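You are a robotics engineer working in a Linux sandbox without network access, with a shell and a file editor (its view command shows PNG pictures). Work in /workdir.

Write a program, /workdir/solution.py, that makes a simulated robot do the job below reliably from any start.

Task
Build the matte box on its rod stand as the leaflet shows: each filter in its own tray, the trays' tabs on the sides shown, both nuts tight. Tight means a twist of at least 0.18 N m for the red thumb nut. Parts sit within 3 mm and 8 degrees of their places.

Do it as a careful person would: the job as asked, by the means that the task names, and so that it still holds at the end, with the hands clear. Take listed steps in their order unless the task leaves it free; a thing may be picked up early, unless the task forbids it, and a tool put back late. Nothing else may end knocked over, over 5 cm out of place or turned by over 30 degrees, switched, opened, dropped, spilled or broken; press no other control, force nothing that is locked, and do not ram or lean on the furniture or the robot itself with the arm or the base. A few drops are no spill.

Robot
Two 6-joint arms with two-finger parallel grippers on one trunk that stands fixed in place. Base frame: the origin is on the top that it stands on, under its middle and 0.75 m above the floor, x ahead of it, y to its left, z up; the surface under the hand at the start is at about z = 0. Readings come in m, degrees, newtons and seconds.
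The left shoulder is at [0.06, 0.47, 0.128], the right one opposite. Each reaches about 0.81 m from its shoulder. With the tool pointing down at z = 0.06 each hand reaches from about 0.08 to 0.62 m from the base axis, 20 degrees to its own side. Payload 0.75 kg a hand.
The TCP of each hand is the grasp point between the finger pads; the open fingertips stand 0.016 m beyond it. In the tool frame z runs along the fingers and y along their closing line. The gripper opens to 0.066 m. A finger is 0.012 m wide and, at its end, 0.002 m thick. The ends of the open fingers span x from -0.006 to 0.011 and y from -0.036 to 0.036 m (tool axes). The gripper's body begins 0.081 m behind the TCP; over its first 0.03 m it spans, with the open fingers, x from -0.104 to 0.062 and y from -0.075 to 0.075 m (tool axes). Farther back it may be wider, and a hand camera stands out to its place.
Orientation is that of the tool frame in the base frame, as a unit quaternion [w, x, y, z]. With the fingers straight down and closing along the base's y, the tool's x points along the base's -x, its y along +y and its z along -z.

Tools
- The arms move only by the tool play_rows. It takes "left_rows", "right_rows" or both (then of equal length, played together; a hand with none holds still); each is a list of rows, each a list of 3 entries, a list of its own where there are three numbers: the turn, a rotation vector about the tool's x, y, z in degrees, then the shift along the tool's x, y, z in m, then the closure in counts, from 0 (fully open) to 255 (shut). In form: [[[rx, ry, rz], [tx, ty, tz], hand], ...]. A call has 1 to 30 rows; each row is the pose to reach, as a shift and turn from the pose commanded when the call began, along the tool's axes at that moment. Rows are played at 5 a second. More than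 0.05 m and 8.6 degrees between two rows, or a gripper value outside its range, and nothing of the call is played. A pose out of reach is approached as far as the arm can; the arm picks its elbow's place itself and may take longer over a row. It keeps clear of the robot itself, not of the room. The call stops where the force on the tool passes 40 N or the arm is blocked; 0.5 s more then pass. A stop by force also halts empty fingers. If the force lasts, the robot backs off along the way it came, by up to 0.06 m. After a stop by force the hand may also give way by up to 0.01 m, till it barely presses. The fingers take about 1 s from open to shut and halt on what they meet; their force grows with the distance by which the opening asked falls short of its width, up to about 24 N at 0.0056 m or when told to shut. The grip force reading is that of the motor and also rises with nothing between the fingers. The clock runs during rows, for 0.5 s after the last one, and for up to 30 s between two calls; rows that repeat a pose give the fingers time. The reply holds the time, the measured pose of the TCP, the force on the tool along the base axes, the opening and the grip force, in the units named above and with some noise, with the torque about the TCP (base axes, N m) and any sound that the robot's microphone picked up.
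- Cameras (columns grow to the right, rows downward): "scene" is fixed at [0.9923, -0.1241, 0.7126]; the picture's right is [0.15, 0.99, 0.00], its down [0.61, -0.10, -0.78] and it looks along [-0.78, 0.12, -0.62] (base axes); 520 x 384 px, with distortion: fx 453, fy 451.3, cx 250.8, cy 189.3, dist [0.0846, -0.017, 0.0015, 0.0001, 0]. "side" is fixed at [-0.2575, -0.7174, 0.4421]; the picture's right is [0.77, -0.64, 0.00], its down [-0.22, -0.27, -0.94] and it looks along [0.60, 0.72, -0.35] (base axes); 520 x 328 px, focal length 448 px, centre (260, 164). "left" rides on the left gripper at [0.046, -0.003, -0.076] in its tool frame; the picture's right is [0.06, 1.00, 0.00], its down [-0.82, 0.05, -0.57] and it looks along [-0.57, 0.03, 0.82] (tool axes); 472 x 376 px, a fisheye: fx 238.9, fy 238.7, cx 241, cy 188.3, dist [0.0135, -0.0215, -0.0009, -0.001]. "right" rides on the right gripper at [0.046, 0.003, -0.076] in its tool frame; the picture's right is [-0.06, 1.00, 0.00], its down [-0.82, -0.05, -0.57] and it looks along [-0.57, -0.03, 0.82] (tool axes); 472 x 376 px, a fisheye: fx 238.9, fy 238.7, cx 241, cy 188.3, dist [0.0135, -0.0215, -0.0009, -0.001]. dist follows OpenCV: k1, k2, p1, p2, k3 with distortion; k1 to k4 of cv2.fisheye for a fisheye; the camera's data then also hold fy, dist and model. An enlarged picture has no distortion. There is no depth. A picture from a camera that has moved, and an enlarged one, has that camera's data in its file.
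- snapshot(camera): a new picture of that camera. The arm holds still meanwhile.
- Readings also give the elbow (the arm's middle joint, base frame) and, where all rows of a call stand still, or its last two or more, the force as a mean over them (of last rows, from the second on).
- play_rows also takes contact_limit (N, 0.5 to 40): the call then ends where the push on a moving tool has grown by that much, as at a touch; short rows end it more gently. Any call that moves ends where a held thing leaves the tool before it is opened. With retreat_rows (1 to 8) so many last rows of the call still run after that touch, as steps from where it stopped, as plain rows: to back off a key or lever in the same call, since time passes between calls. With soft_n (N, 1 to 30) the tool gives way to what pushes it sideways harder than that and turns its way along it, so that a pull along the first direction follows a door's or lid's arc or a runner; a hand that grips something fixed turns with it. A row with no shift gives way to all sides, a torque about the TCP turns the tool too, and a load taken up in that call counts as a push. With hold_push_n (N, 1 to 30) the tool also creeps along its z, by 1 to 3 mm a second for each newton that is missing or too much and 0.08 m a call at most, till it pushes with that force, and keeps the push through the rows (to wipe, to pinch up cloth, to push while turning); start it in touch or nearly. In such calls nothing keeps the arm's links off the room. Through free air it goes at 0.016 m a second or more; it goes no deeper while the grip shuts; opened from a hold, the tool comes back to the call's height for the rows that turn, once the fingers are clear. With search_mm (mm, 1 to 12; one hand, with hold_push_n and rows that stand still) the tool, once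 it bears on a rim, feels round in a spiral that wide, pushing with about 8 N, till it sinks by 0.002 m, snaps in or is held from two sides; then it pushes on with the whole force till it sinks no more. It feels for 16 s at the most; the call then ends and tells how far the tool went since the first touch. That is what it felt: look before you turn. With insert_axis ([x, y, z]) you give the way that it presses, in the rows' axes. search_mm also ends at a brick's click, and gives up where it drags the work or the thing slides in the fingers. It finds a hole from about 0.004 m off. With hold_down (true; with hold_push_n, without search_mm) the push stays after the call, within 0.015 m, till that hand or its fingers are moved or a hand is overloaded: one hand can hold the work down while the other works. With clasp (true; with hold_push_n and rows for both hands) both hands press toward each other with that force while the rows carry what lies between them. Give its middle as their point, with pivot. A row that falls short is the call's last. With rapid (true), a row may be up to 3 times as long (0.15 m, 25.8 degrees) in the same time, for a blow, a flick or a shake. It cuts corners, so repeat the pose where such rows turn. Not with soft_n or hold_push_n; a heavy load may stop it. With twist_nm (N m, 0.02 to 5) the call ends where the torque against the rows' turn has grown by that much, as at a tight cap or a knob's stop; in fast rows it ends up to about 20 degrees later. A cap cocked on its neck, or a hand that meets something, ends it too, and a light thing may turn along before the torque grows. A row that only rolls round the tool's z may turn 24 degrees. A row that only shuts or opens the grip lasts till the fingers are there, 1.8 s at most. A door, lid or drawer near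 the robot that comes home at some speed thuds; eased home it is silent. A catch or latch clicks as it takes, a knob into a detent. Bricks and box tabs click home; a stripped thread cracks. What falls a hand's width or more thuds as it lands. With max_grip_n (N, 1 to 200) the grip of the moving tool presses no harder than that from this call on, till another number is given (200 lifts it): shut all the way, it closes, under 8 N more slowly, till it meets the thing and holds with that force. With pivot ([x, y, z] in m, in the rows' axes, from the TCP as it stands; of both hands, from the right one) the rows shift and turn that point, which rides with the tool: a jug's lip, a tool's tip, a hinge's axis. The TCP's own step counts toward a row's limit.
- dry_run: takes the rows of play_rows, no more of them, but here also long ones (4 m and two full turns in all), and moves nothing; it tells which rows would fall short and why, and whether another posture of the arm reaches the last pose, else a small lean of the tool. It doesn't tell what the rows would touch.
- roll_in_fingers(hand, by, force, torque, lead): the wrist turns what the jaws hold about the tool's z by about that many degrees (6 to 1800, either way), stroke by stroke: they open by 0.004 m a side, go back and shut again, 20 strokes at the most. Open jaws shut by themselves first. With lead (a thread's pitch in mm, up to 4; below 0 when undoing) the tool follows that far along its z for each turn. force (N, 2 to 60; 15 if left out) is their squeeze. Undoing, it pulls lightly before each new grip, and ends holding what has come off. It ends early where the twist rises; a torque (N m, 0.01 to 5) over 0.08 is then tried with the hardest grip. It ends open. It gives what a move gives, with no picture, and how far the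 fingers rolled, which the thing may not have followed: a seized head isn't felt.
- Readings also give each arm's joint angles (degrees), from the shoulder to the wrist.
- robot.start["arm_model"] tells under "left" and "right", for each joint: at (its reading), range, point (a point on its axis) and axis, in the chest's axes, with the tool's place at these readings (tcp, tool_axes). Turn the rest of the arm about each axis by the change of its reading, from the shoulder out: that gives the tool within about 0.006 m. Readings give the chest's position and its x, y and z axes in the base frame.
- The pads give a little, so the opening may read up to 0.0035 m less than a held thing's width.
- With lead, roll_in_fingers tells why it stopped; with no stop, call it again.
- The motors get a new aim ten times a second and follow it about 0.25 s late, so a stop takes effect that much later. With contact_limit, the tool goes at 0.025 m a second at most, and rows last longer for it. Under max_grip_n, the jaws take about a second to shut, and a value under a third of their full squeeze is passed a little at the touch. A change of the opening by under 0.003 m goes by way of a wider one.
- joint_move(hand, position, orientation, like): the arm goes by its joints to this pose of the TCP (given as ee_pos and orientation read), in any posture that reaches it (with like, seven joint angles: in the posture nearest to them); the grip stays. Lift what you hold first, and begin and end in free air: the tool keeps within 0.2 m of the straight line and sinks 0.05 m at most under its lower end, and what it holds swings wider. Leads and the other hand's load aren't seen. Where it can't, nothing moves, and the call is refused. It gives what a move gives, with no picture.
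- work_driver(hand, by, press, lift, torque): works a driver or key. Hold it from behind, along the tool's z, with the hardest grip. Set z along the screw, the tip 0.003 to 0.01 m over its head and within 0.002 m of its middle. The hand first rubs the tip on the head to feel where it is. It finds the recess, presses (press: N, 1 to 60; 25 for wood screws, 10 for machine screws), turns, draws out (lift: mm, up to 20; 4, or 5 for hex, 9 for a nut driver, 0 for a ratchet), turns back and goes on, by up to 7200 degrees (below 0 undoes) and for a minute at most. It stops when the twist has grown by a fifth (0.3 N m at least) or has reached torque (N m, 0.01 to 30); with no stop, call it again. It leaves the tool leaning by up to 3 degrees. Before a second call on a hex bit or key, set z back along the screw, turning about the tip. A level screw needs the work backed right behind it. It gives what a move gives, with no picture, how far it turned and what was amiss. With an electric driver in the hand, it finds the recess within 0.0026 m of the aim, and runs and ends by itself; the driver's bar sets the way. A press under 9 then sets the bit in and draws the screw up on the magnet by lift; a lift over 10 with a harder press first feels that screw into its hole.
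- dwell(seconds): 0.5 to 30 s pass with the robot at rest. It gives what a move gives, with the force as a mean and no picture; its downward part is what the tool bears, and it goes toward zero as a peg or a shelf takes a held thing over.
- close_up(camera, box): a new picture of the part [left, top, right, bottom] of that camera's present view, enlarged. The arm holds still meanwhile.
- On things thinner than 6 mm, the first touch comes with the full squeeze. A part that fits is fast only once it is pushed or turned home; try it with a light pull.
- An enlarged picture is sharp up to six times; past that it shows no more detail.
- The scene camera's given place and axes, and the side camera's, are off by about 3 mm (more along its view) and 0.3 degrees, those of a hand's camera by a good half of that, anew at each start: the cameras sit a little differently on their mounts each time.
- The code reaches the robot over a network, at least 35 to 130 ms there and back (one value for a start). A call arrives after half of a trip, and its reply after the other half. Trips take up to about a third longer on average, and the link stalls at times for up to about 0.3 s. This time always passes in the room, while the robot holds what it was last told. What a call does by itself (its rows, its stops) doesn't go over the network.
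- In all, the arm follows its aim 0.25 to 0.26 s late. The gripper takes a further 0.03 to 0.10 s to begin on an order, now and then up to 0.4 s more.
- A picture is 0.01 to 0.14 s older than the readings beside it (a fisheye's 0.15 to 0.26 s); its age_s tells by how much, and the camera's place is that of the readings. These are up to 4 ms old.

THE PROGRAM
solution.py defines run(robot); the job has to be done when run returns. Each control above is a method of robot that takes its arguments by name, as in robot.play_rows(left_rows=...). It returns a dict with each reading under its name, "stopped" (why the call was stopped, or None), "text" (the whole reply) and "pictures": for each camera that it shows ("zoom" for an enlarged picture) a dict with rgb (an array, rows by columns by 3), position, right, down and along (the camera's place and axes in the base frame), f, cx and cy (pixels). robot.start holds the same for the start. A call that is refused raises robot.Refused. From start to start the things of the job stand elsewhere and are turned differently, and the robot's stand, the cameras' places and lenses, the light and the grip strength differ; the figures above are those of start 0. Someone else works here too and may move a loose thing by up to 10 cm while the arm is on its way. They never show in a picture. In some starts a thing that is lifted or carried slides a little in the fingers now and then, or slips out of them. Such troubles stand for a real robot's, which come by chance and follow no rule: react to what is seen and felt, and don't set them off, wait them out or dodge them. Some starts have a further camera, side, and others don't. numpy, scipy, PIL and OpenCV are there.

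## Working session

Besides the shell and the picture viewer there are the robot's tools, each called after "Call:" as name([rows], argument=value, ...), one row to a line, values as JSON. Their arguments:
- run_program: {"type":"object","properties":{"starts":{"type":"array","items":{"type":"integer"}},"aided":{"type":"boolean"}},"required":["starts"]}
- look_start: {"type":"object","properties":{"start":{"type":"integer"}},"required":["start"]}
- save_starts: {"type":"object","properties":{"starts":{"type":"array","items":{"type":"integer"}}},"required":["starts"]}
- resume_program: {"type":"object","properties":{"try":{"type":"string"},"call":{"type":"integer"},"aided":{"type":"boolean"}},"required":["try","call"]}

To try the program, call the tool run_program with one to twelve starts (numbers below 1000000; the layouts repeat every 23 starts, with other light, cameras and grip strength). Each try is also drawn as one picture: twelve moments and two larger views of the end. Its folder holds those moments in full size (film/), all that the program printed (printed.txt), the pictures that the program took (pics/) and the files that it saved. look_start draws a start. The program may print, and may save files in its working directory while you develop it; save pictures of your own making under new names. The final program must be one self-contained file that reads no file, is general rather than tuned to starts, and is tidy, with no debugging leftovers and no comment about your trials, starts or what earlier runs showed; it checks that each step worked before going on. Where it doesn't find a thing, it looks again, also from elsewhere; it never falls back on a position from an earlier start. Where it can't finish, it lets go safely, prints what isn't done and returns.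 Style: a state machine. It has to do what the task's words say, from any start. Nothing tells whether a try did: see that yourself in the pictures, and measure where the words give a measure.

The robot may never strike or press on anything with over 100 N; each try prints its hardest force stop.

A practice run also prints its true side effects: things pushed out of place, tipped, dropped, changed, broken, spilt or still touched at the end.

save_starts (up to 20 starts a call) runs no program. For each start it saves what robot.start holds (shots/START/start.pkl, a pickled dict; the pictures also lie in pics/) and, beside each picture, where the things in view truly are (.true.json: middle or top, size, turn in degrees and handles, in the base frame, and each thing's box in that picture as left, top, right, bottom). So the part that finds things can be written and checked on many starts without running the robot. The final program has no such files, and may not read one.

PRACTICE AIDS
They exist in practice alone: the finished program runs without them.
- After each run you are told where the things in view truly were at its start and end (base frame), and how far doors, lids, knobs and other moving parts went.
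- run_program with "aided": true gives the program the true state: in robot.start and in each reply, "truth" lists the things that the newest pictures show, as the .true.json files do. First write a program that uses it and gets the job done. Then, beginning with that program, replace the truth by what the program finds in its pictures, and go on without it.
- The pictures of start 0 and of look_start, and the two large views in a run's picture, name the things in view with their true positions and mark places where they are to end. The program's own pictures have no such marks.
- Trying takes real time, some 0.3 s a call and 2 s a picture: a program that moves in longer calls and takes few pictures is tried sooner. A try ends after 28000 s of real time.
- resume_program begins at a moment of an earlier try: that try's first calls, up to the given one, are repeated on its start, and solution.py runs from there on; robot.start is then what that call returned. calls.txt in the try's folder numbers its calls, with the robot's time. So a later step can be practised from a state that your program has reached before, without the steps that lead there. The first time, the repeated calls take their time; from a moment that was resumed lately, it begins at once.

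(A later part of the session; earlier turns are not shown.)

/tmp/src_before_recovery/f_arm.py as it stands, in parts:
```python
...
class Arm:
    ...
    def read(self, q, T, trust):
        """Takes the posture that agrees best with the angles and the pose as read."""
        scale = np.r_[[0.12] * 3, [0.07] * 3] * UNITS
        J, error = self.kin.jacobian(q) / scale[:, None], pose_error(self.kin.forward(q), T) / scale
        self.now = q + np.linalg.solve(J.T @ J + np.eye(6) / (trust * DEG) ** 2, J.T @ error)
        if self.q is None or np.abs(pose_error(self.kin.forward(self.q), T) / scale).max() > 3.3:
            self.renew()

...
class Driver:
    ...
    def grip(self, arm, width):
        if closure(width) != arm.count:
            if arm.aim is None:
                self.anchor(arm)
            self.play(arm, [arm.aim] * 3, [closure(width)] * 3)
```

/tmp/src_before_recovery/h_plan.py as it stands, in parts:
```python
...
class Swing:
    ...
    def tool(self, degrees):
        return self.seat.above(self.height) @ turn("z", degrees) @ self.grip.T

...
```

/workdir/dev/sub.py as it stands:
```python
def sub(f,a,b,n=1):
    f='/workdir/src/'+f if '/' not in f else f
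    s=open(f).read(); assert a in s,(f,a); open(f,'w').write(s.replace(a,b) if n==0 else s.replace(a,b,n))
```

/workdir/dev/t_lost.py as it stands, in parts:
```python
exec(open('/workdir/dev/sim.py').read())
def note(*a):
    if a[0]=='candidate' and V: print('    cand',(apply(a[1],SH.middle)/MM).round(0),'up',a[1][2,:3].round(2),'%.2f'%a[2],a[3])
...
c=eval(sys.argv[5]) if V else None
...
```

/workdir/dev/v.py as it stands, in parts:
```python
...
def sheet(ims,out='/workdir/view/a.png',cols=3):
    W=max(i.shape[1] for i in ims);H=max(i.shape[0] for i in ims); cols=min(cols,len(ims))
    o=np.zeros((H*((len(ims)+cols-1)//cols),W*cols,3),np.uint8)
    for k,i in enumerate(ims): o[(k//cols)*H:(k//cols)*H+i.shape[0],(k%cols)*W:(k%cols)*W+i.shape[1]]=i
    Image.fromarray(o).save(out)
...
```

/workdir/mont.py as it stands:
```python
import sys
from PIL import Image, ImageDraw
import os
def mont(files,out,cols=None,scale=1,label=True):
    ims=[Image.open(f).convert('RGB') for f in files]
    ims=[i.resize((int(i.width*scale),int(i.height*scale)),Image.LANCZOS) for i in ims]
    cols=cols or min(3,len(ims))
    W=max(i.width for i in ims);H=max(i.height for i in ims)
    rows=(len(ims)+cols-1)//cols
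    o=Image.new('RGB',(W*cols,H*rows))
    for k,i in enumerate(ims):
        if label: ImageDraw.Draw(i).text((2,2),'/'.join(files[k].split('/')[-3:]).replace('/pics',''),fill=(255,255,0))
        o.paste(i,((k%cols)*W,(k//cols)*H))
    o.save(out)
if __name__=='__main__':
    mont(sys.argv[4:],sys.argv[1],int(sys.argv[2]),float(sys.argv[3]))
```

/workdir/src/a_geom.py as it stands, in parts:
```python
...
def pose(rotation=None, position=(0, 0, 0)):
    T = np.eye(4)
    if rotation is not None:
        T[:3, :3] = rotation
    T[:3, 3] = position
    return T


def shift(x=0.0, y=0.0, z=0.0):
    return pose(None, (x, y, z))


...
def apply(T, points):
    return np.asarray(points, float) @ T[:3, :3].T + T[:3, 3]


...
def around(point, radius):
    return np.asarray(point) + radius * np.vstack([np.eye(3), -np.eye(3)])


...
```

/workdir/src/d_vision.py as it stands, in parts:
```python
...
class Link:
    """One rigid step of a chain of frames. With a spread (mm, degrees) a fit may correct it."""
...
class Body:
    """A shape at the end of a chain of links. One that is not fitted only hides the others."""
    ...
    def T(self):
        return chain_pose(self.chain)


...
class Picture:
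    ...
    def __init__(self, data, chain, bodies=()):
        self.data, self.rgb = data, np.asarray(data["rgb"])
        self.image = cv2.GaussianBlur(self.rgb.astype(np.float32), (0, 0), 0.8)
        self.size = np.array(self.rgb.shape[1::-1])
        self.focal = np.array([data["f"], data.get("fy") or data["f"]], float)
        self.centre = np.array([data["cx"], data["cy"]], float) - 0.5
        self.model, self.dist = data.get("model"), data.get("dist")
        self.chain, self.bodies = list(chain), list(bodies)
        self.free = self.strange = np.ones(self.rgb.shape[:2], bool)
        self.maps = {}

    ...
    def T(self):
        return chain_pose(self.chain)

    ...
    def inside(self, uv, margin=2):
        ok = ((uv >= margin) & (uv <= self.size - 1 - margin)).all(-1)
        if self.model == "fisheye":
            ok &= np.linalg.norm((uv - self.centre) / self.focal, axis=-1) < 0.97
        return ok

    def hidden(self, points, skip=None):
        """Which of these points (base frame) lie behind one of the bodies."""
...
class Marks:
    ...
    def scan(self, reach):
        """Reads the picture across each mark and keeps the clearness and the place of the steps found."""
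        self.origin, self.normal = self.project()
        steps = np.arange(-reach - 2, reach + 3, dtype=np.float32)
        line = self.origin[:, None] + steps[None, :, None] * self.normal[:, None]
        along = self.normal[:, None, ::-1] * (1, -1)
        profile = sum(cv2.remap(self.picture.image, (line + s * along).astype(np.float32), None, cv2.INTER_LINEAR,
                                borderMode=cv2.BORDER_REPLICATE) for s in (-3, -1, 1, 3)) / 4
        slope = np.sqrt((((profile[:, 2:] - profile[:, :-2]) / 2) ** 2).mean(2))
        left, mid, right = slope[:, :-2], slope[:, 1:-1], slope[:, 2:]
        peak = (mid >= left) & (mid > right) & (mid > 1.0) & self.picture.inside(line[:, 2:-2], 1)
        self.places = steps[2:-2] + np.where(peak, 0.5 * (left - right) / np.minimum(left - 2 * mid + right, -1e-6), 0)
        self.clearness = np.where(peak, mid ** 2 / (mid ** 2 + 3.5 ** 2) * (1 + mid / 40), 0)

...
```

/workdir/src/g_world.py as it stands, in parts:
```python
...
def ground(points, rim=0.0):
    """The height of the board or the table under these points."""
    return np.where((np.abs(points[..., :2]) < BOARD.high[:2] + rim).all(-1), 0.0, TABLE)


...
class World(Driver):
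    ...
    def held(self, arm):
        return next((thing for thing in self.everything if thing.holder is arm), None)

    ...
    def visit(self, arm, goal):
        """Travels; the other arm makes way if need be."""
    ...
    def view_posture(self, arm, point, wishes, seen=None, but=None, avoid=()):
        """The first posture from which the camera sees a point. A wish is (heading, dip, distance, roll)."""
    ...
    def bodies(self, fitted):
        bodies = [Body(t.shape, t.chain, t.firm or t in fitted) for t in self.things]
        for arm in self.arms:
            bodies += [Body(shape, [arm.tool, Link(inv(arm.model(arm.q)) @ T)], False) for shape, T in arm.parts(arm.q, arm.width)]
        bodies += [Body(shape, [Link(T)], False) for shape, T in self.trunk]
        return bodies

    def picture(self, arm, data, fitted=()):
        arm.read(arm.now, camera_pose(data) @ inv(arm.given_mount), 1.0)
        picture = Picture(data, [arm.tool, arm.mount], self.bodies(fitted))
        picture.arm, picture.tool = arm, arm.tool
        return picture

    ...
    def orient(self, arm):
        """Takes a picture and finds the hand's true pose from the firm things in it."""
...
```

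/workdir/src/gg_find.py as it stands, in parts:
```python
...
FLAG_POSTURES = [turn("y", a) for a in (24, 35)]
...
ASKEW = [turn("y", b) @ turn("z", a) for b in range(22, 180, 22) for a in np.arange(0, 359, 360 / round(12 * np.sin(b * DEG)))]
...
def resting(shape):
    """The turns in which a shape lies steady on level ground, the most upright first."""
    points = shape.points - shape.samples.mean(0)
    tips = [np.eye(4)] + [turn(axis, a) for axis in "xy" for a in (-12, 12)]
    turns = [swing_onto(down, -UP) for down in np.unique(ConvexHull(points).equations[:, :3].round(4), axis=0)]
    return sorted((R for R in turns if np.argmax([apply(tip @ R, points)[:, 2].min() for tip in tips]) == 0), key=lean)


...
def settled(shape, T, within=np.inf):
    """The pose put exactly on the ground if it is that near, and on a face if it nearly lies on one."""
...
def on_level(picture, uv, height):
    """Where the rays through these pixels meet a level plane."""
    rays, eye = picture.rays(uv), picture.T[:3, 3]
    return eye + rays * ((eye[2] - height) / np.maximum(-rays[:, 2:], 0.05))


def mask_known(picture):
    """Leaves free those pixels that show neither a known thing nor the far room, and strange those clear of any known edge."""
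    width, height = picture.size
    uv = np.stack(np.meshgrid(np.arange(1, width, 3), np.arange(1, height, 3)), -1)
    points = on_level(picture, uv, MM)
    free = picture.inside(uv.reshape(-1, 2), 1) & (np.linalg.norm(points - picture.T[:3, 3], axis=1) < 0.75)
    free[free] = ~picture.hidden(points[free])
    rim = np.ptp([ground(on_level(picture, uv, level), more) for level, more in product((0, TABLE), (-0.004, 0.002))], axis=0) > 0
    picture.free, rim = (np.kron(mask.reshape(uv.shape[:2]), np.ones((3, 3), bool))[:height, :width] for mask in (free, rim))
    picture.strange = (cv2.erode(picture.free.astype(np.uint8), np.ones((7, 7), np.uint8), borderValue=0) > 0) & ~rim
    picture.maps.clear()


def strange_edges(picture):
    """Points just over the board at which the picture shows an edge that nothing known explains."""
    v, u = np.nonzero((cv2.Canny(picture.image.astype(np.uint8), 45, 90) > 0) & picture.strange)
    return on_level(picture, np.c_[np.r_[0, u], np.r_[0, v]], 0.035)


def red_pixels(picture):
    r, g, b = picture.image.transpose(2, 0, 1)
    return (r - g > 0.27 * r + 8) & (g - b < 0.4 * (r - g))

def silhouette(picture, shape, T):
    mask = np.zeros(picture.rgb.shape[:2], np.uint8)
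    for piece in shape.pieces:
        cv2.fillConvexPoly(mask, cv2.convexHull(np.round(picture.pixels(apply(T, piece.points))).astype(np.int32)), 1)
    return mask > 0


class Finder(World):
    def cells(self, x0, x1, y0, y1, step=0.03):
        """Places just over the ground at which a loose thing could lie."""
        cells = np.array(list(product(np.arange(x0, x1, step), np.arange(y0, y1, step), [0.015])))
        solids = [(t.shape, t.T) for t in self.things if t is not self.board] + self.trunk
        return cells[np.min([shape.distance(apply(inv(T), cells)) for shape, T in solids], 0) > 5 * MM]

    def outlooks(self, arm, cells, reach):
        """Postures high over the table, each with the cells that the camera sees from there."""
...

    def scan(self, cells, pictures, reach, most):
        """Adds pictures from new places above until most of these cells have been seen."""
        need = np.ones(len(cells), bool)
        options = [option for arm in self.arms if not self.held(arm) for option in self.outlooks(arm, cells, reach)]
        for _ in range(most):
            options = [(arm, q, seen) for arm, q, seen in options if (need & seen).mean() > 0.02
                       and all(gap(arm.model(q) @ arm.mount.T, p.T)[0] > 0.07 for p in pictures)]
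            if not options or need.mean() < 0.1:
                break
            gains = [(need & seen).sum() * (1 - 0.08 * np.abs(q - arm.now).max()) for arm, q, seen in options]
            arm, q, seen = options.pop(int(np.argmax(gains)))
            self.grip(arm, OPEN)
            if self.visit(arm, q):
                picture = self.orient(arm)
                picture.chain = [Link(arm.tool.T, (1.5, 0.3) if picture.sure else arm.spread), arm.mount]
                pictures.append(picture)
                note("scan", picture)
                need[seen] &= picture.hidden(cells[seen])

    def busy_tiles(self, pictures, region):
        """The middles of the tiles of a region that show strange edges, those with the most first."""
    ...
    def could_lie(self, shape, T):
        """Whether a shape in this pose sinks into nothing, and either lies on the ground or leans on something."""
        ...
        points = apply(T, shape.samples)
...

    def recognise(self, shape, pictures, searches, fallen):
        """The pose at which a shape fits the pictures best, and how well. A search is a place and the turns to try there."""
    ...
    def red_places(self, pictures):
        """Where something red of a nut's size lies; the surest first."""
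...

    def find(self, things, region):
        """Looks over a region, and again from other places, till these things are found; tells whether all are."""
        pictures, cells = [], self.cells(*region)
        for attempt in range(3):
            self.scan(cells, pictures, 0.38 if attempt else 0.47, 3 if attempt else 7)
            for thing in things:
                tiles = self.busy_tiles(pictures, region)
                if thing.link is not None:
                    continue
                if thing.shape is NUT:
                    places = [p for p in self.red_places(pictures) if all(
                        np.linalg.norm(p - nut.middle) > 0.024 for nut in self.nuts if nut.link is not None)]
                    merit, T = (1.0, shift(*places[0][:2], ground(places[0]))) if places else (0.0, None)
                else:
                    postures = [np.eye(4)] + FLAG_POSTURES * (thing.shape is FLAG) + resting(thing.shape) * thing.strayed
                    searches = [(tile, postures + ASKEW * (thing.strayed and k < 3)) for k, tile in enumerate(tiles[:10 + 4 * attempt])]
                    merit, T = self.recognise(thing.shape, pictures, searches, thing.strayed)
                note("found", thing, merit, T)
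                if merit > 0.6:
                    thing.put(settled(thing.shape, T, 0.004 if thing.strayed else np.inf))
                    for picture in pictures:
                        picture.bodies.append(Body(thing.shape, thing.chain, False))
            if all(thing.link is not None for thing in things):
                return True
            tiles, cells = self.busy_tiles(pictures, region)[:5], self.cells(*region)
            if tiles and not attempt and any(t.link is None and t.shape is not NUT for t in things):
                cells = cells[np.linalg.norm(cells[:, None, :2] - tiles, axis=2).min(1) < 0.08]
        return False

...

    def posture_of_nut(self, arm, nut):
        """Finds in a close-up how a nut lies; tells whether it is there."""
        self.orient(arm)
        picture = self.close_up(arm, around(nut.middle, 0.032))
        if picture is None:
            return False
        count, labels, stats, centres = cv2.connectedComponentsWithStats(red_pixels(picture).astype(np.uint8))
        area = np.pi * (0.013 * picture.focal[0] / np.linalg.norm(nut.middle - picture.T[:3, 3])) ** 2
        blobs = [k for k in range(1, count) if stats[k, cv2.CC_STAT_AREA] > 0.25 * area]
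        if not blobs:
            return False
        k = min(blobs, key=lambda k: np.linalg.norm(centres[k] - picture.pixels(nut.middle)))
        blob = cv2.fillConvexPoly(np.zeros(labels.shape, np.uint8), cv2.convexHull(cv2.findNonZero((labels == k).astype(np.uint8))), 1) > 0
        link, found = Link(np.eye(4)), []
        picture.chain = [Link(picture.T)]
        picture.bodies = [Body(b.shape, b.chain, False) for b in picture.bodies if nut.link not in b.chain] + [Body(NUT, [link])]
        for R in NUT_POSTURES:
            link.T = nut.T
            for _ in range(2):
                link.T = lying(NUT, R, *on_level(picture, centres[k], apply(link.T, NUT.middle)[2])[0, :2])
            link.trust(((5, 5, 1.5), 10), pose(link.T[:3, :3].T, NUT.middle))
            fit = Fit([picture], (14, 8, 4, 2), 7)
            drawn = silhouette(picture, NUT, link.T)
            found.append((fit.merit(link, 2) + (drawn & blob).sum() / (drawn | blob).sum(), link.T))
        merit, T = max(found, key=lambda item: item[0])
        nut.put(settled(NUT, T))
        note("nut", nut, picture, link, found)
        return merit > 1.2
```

View /workdir/view/a.png

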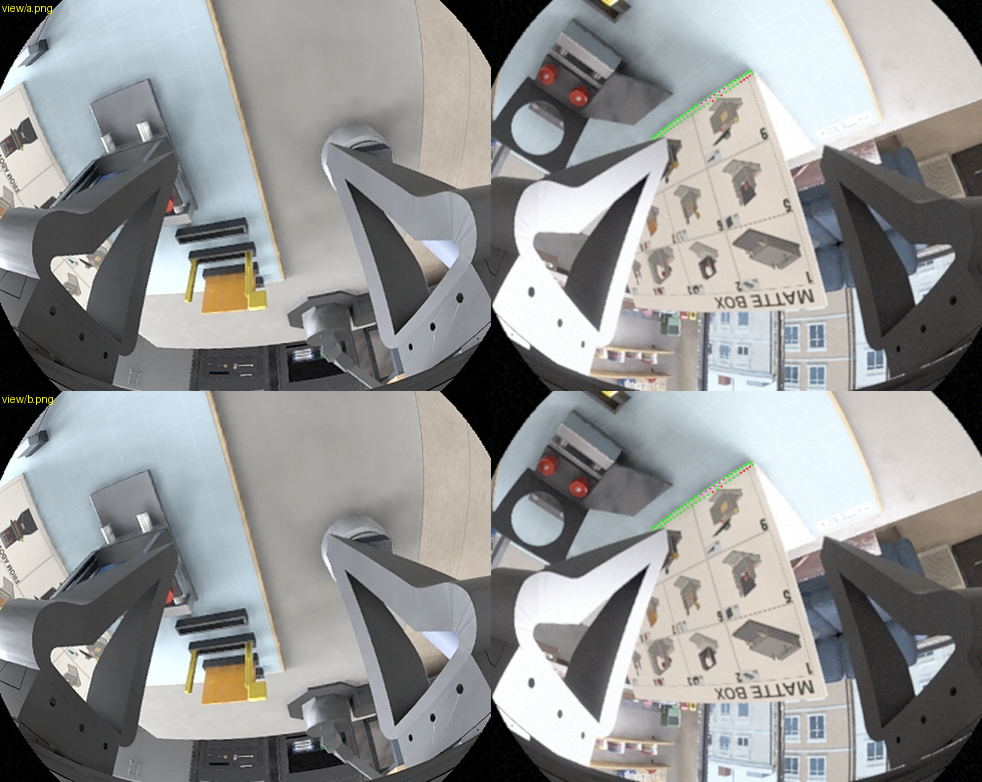

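```bash
cd /workdir; sed -i 's/np.arange(1, width, 3), np.arange(1, height, 3)/np.arange(1, width + 1, 3), np.arange(1, height + 1, 3)/' src/gg_find.py
python3 dev/t_lost.py 29 0 "grey filter" "[135,136]" "(-0.06,0.06)"; cp view/a.png view/c.png; python3 dev/t_lost.py 32 49 "orange filter" "[198,199]" "(-0.2,0.15)" | tail -5; cp view/a.png view/b.png;  python3 dev/t_lost.py 29 22 "flag" "[232,233]" "(-0.08,-0.1)"; python3 mont.py view/a.png 1 0.7 view/c.png view/b.png view/a.png
```

```text
tiles [[-0.01, 0.11], [-0.01, 0.02], [0.09, 0.2]]
    cand [ 52. 226.  61.] up [-0.34  0.87  0.36] 0.10 (np.float64(0.6363636363636364), 33)
    cand [ 76. 226.  55.] up [ 0.29  0.61 -0.74] 0.14 (np.float64(0.8484848484848485), 33)
    cand [ 32. 217.  40.] up [-0.34  0.12  0.93] 0.12 (np.float64(0.6578947368421053), 38)
    cand [ 98. 222.  46.] up [ 0.34  0.27 -0.9 ] 0.18 (np.float64(0.8055555555555556), 36)
    cand [ 97. 230.  70.] up [ 0.33 -0.35 -0.87] 0.17 (np.float64(0.9090909090909091), 33)
    cand [111. 226.  57.] up [ 0.34 -0.58 -0.74] 0.16 (np.float64(0.9090909090909091), 33)
    cand [ 32. 220.  50.] up [ 0.33  0.45 -0.83] 0.13 (np.float64(0.6), 40)
    cand [-24. 128.  44.] up [-0.61  0.69 -0.4 ] 0.16 (np.float64(0.7209302325581395), 43)
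    cand [-77. 153.  67.] up [0.65 0.75 0.13] 0.53 (np.float64(0.6206896551724138), 58)
    cand [-19.  53.  27.] up [0.87 0.02 0.49] 0.48 (np.float64(0.8333333333333334), 36)
    cand [-76. 145.  71.] up [ 0.58  0.78 -0.24] 0.53 (np.float64(0.6470588235294118), 51)
    cand [-76. 144.  71.] up [ 0.59 -0.78  0.22] 0.54 (np.float64(0.7058823529411765), 51)
best 0.54 [-76.1 144.2  70.6] [ 0.59 -0.78  0.22] 12 s 61
    cand [-281.  156.    9.] up [ 0.97 -0.1   0.21] 0.91 (np.float64(1.0), 83)
    cand [-281.  157.   10.] up [-0.97  0.21 -0.11] 0.91 (np.float64(1.0), 85)
    cand [-176.  323.   81.] up [-0.12 -0.98 -0.15] 0.42 (np.float64(0.8227848101265823), 79)
    cand [-261.   43.   36.] up [0.01 0.06 1.  ] 0.00 (np.float64(0.6785714285714286), 56)
best 0.91 [-281.3  156.3    9.5] [ 0.97 -0.1   0.2 ] 22 s 61
tiles [[-0.12, -0.14], [-0.2, -0.23], [-0.03, -0.14]]
    cand [-256. -183.   45.] up [ 0.99 -0.15 -0.01] 0.42 (np.float64(0.5565217391304348), 115)
    cand [-258. -174.   17.] up [ 0.71 -0.71 -0.04] 0.00 (np.float64(0.43157894736842106), 95)
    cand [-250. -183.   56.] up [ 0.89  0.46 -0.05] 0.43 (np.float64(0.5619047619047619), 105)
    cand [-241. -186.   37.] up [0.81 0.08 0.59] 0.00 (np.float64(0.5909090909090909), 110)
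    cand [-272. -216.   -6.] up [0.96 0.25 0.11] 0.00 (np.float64(0.5432098765432098), 81)
    cand [-256. -201.   13.] up [ 0.84 -0.29  0.45] 0.00 (np.float64(0.6265060240963856), 83)
    cand [-257. -159.   25.] up [ 0.6 -0.8 -0.1] 0.00 (np.float64(0.48514851485148514), 101)
    cand [-255. -180.   -7.] up [0.87 0.05 0.48] 0.00 (np.float64(0.5287356321839081), 87)
    cand [-272. -153.   -5.] up [ 0.99 -0.07  0.11] 0.00 (np.float64(0.5842696629213483), 89)
    cand [-236. -206.   43.] up [ 0.55 -0.68  0.49] 0.41 (np.float64(0.4945054945054945), 91)
    cand [-263. -187.   35.] up [ 0.91 -0.24  0.33] 0.00 (np.float64(0.5384615384615384), 104)
    cand [-251. -208.   52.] up [0.6  0.78 0.17] 0.46 (np.float64(0.5851063829787234), 94)
best 0.46 [-250.7 -207.9   52. ] [0.6  0.78 0.17] 26 s 61
```

View /workdir/view/a.png

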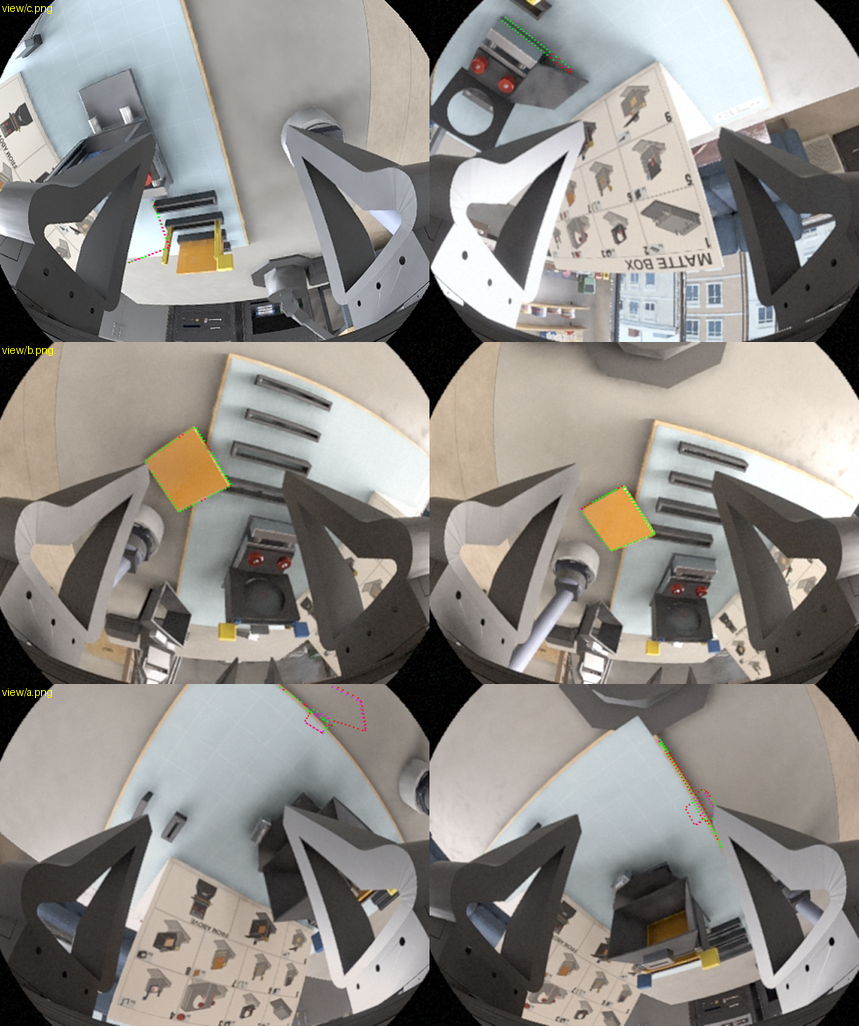

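```bash
cd /workdir; cat > /tmp/e4.py <<'EOF'
import sys; sys.path.insert(0,'/workdir/dev')
from sub import sub
f='gg_find.py'
s=open('/workdir/src/'+f).read()
a=s.index('def mask_known('); b=s.index('def strange_edges(')
s=s[:a]+'''def mask_known(picture):
    """Marks the pixels that are free of known things and of the far room, those that are clear of any known edge as
    well, and those that are odd in colour for the board or the table."""
    def whole(mask):
        return np.kron(mask.reshape(uv.shape[:2]), np.ones((3, 3), np.uint8))[:height, :width]

    width, height = picture.size
    uv = np.stack(np.meshgrid(np.arange(1, width + 1, 3), np.arange(1, height + 1, 3)), -1)
    points = on_level(picture, uv, MM)
    free = picture.inside(uv.reshape(-1, 2), 1) & (np.linalg.norm(points - picture.T[:3, 3], axis=1) < 0.75)
    free[free] = ~picture.hidden(points[free])
    levels = np.array([ground(on_level(picture, uv, level), rim) for level, rim in product((0, TABLE), (-0.003, 0.001))])
    grounds = [cv2.erode(whole(free & (levels == level).all(0)), np.ones((7, 7), np.uint8), borderValue=0) > 0 for level in (0, TABLE)]
    picture.free, picture.clear, picture.odd = whole(free) > 0, grounds[0] | grounds[1], np.zeros((height, width), bool)
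    for part in grounds:
        colours = np.log(picture.image[part] + 10)
        tint = colours - np.median(colours, 0) if part.any() else colours
        picture.odd[part] = (tint.mean(1) < -0.4) | (np.ptp(tint, axis=1) > 0.16)
    picture.maps.clear()


'''+s[b:]
s=s.replace('.strange','.clear')
open('/workdir/src/'+f,'w').write(s)
sub('d_vision.py','self.strange','self.clear',0)
EOF
python3 /tmp/e4.py; cat >> dev/t_lost.py <<'EOF'
if os.environ.get('M'):
    ims=[]
    for p in pics:
        im=p.rgb.copy(); im[~p.clear]//=3; im[p.odd]=(im[p.odd]*0.4+np.array([150,0,150])).astype(np.uint8); ims+= [np.asarray(p.rgb),im]
    sheet(ims,cols=4)
EOF
export M=1; python3 dev/t_lost.py 29 0 "grey filter" "[135,136,137,139]" "(-0.06,0.06)"; cp view/a.png view/c.png;   python3 dev/t_lost.py 29 22 "flag" "[232,233]" "(-0.08,-0.1)"; python3 - <<'EOF'
from PIL import Image
a,b=Image.open('/workdir/view/c.png'),Image.open('/workdir/view/a.png'); o=Image.new('RGB',(a.width,a.height+b.height)); o.paste(a,(0,0)); o.paste(b,(0,a.height)); o.resize((int(o.width*.8),int(o.height*.8))).save('/workdir/view/a.png')
EOF
```

```text
tiles [[-0.01, 0.11], [-0.01, 0.02], [0.09, 0.2], [-0.18, 0.2]]
    cand [-20.  49.  23.] up [ 0.88  0.48 -0.  ] 0.72 (np.float64(0.9107142857142857), 56)
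    cand [-172.  199.   83.] up [0.05 0.   1.  ] 0.33 (np.float64(0.7530864197530864), 81)
    cand [-19.  49.  23.] up [-0.88  0.48  0.  ] 0.71 (np.float64(0.9107142857142857), 56)
    cand [14. 42. 43.] up [0.3  0.07 0.95] 0.00 (np.float64(0.5862068965517241), 58)
    cand [-20.  48.  23.] up [-0.88  0.   -0.47] 0.72 (np.float64(0.8771929824561403), 57)
    cand [-21.  59.  28.] up [-0.86  0.51 -0.08] 0.55 (np.float64(0.7439024390243902), 82)
    cand [-19.  48.  22.] up [0.88 0.   0.48] 0.71 (np.float64(0.9090909090909091), 55)
    cand [-35.  -6.  33.] up [-0.65  0.05  0.76] 0.35 (np.float64(0.42857142857142855), 63)
    cand [-20.  60.  27.] up [ 0.86 -0.15  0.49] 0.57 (np.float64(0.7317073170731707), 82)
    cand [ 89. 228.  62.] up [-0.33 -0.31  0.89] 0.41 (np.float64(0.5952380952380952), 84)
    cand [10. 47. 51.] up [-0.31  0.95  0.01] 0.00 (np.float64(0.603448275862069), 58)
    cand [ 7. 24. 53.] up [0.32 0.94 0.13] 0.00 (np.float64(0.5789473684210527), 57)
best 0.72 [-19.6  48.4  22.8] [-0.88  0.   -0.47] 18 s 61
tiles [[-0.12, -0.14], [-0.03, -0.14]]
    cand [-84. -94.  29.] up [ 0.15  0.04 -0.99] 0.57 (np.float64(0.7205882352941176), 68)
    cand [-110. -130.   47.] up [ 0.29 -0.27 -0.92] 0.44 (np.float64(0.5402298850574713), 87)
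    cand [ -91. -112.   39.] up [ 0.63 -0.   -0.78] 0.55 (np.float64(0.6764705882352942), 68)
    cand [-112. -109.   23.] up [ 0.63 -0.12 -0.77] 0.00 (np.float64(0.48484848484848486), 66)
    cand [-120. -114.   17.] up [ 0.15 -0.15 -0.98] 0.45 (np.float64(0.5769230769230769), 78)
    cand [-116. -115.   17.] up [ 0.13 -0.2  -0.97] 0.00 (np.float64(0.5915492957746479), 71)
    cand [ -86. -105.   30.] up [ 0.71  0.1  -0.7 ] 0.52 (np.float64(0.6949152542372882), 59)
    cand [-84. -99.  21.] up [-0.06  0.03 -1.  ] 0.54 (np.float64(0.7538461538461538), 65)
    cand [-144. -169.   24.] up [0.71 0.04 0.71] 0.00 (np.float64(0.6055045871559633), 109)
    cand [-104. -150.   27.] up [ 0.57 -0.76 -0.3 ] 0.00 (np.float64(0.5408163265306123), 98)
    cand [ -90. -101.   22.] up [-0.05  0.05  1.  ] 0.49 (np.float64(0.5970149253731343), 67)
    cand [-130. -106.   15.] up [ 0.15  0.14 -0.98] 0.44 (np.float64(0.5277777777777778), 72)
best 0.57 [-84.4 -94.4  29.3] [ 0.15  0.04 -0.99] 16 s 61
```

View /workdir/view/a.png

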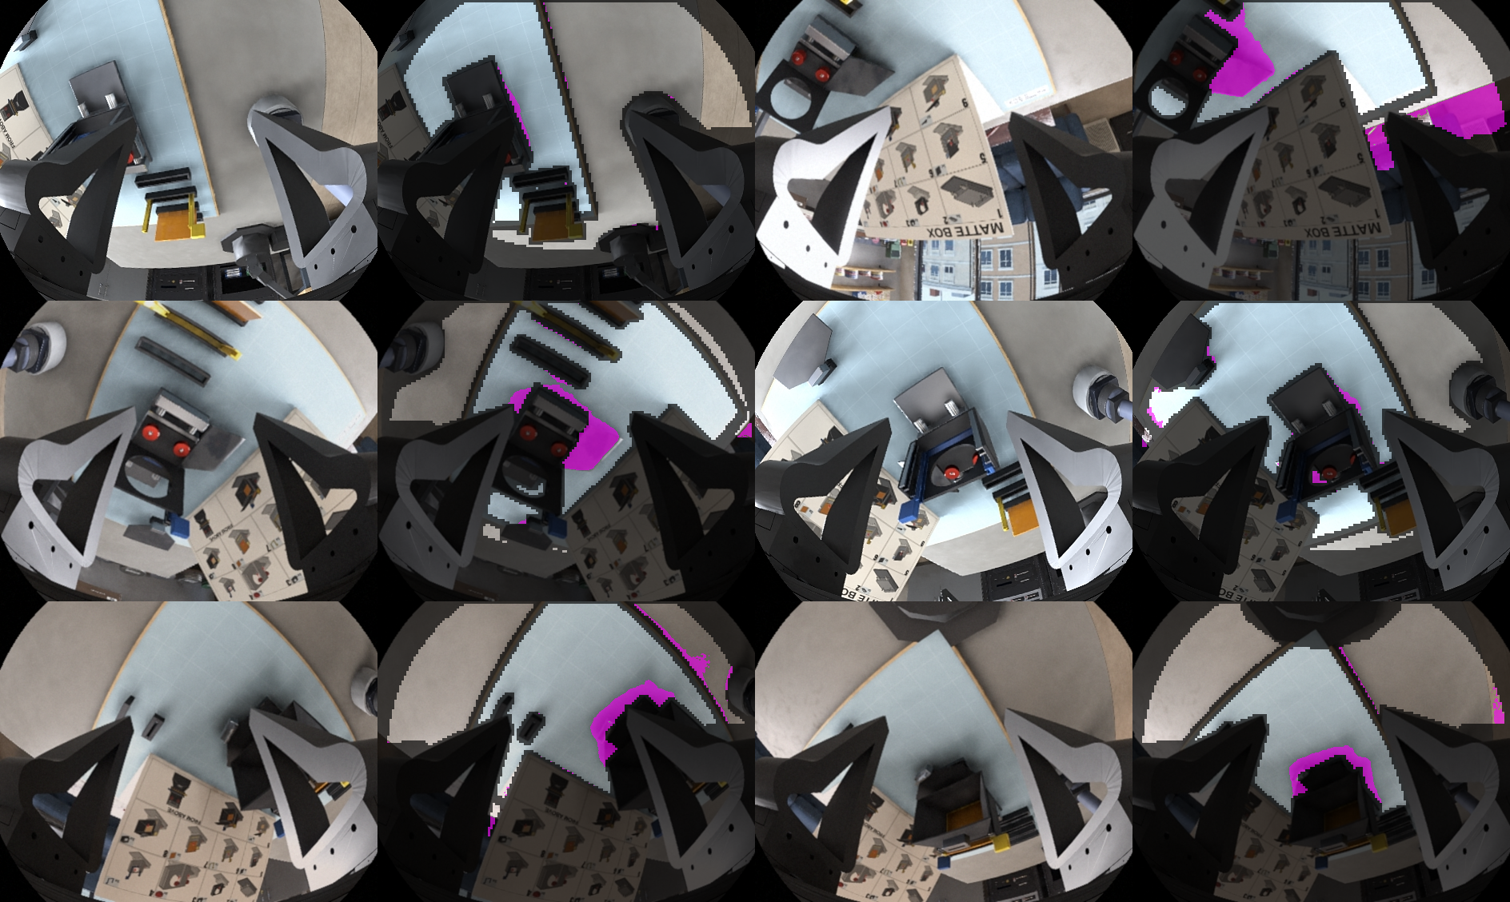

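```bash
cd /workdir; cat > /tmp/e5.py <<'EOF'
import sys; sys.path.insert(0,'/workdir/dev')
from sub import sub
f='gg_find.py'
sub(f,'''                area = sum((silhouette(p, shape, link.T) & p.clear).sum() * (np.linalg.norm(p.T[:3, 3] - middle) / p.focal[0]) ** 2 for p in near)
                merit *= min(1.0, area / 0.002) * self.could_lie(shape, link.T)
''','''                merit *= oddness(near, shape, link.T) * self.could_lie(shape, link.T)
''')
sub(f,'''class Finder(World):''','''def oddness(pictures, shape, T):
    """From 0 to 1: whether the pictures show enough of something that isn't the ground where this shape would be."""
    odd, clear = np.zeros(2)
    for p in pictures:
        drawn = silhouette(p, shape, T) * (np.linalg.norm(p.T[:3, 3] - apply(T, shape.middle)) / p.focal[0]) ** 2
        odd, clear = odd + drawn[p.odd].sum(), clear + drawn[p.clear].sum()
    return min(1.0, odd / max(0.5 * clear, 0.001))


class Finder(World):''')
s=open('/workdir/src/'+f).read()
a=s.index('    def find(self'); b=s.index('    def posture_of_nut(')
s=s[:a]+'''    def spot(self, thing, pictures, tiles):
        """How surely the pictures show a thing in one of these tiles, and its pose. One that has strayed is seen from near as well."""
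        if thing.shape is NUT:
            places = [p for p in self.red_places(pictures) if all(
                np.linalg.norm(p - nut.middle) > 0.024 for nut in self.nuts if nut.link is not None)]
            return (1.0, shift(*places[0][:2], ground(places[0]))) if places else (0.0, None)
        postures = [np.eye(4)] + FLAG_POSTURES * (thing.shape is FLAG) + resting(thing.shape) * thing.strayed
        searches = [(tile, postures + ASKEW * (thing.strayed and k < 3)) for k, tile in enumerate(tiles)]
        merit, T = self.recognise(thing.shape, pictures, searches, thing.strayed)
        if not thing.strayed or merit < 0.3:
            return merit, T
        for swings in ((0, 25, -25), (60, 45, 80, 100), (-60, -45, -80, -100)):
            thing.put(T)
            arm = self.look_at(thing, (45, 58, 33, 70), (0.2, 0.25, 0.3), swings)
            thing.link = None
            if arm is not None:
                pictures.append(self.overview(arm))
                mask_known(pictures[-1])
        return self.recognise(thing.shape, pictures, [(apply(T, thing.shape.middle)[:2], [pose(T[:3, :3])] + postures + ASKEW)], True)

    def find(self, things, region):
        """Looks over a region, and again from other places, till these things are found; tells whether all are."""
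        pictures, cells = [], self.cells(*region)
        for attempt in range(3):
            self.scan(cells, pictures, 0.38 if attempt else 0.47, 3 if attempt else 7)
            for thing in [thing for thing in things if thing.link is None]:
                merit, T = self.spot(thing, pictures, self.busy_tiles(pictures, region)[:10 + 4 * attempt])
                note("found", thing, merit, T)
                if merit > 0.6:
                    thing.put(settled(thing.shape, T, 0.004 if thing.strayed else np.inf))
                    for picture in pictures:
                        picture.bodies.append(Body(thing.shape, thing.chain, False))
            if all(thing.link is not None for thing in things):
                return True
            tiles, cells = self.busy_tiles(pictures, region)[:5], self.cells(*region)
            if tiles and not attempt and any(t.link is None and t.shape is not NUT for t in things):
                cells = cells[np.linalg.norm(cells[:, None, :2] - tiles, axis=2).min(1) < 0.08]
        return False

    def look_at(self, thing, dips, distances, swings=(0, 30, -30, 60, -60, 90, -90)):
        """Brings a free hand's camera to where it sees a thing; gives that arm, or None."""
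        seen = apply(thing.T, thing.shape.middle + 0.4 * (around((0, 0, 0), 1) * (thing.shape.high - thing.shape.low)))
        for arm in sorted(self.arms, key=lambda arm: np.linalg.norm(apply(arm.base, arm.kin.shoulder) - thing.middle)):
            out = thing.middle - apply(arm.base, arm.kin.shoulder)
            wishes = [(np.arctan2(out[1], out[0]) / DEG + swing, dip, distance, 0) for distance in distances for dip in dips for swing in swings]
            if self.held(arm) is None and self.visit(arm, self.view_posture(arm, thing.middle, wishes, seen, but=thing)):
                self.grip(arm, OPEN)
                return arm
        return None

'''+s[b:]
open('/workdir/src/'+f,'w').write(s)
sub(f,'''                picture = self.orient(arm)
                picture.chain = [Link(arm.tool.T, (1.5, 0.3) if picture.sure else arm.spread), arm.mount]
                pictures.append(picture)
                note("scan", picture)
                need[seen] &= picture.hidden(cells[seen])
''','''                pictures.append(self.overview(arm))
                need[seen] &= pictures[-1].hidden(cells[seen])
''')
sub(f,'''    def scan(self''','''    def overview(self, arm):
        """A picture that keeps its place when the arm moves on."""
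        picture = self.orient(arm)
        picture.chain = [Link(arm.tool.T, (1.5, 0.3) if picture.sure else arm.spread), arm.mount]
        note("scan", picture)
        return picture

    def scan(self''')
EOF
python3 /tmp/e5.py; unset M; python3 dev/t_lost.py 29 0 "grey filter" "[135,136]" "(-0.06,0.06)" | tail -6;  python3 dev/t_lost.py 29 22 "flag" "[232,233,234,235,236]" "(-0.08,-0.1)"
```

```text
    cand [-87. 138.  61.] up [0.58 0.39 0.71] 0.06 (np.float64(0.6530612244897959), 49)
    cand [-19.  52.  27.] up [0.88 0.02 0.48] 0.49 (np.float64(0.8888888888888888), 36)
    cand [-76. 145.  70.] up [ 0.63  0.74 -0.22] 0.11 (np.float64(0.7115384615384616), 52)
    cand [-76. 144.  70.] up [ 0.58 -0.78  0.22] 0.06 (np.float64(0.6862745098039216), 51)
    cand [-18.  48.  23.] up [-0.89 -0.01  0.46] 0.40 (np.float64(0.8571428571428571), 28)
best 0.49 [-18.6  52.2  26.6] [0.88 0.02 0.48] 6 s 61
tiles [[-0.12, -0.14], [-0.03, -0.14]]
    cand [-86. -95.  29.] up [ 0.07 -0.02 -1.  ] 0.53 (np.float64(0.5754716981132075), 106)
    cand [-121. -101.   18.] up [0.1  0.14 0.99] 0.43 (np.float64(0.5344827586206896), 116)
    cand [-122. -102.   27.] up [ 0.12  0.2  -0.97] 0.44 (np.float64(0.5289256198347108), 121)
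    cand [-128. -102.   16.] up [-0.1  -0.32  0.94] 0.42 (np.float64(0.4846153846153846), 130)
    cand [-122. -174.   46.] up [0.62 0.28 0.74] 0.00 (np.float64(0.425414364640884), 181)
    cand [-131. -100.   33.] up [ 0.24  0.42 -0.88] 0.45 (np.float64(0.5775862068965517), 116)
    cand [-111. -116.   42.] up [ 0.49 -0.21 -0.85] 0.46 (np.float64(0.6018518518518519), 108)
    cand [-130. -104.   17.] up [-0.    0.12 -0.99] 0.00 (np.float64(0.4700854700854701), 117)
    cand [ -92. -107.   41.] up [ 0.28  0.03 -0.96] 0.49 (np.float64(0.5491803278688525), 122)
    cand [-118. -112.   31.] up [ 0.4  -0.25 -0.88] 0.42 (np.float64(0.5076923076923077), 130)
    cand [-135. -106.   23.] up [0.05 0.08 1.  ] 0.45 (np.float64(0.5298507462686567), 134)
    cand [-115. -111.   40.] up [-0.08 -0.07 -0.99] 0.47 (np.float64(0.5846153846153846), 130)
best 0.53 [-86.5 -94.8  29.5] [ 0.07 -0.02 -1.  ] 19 s 61
```

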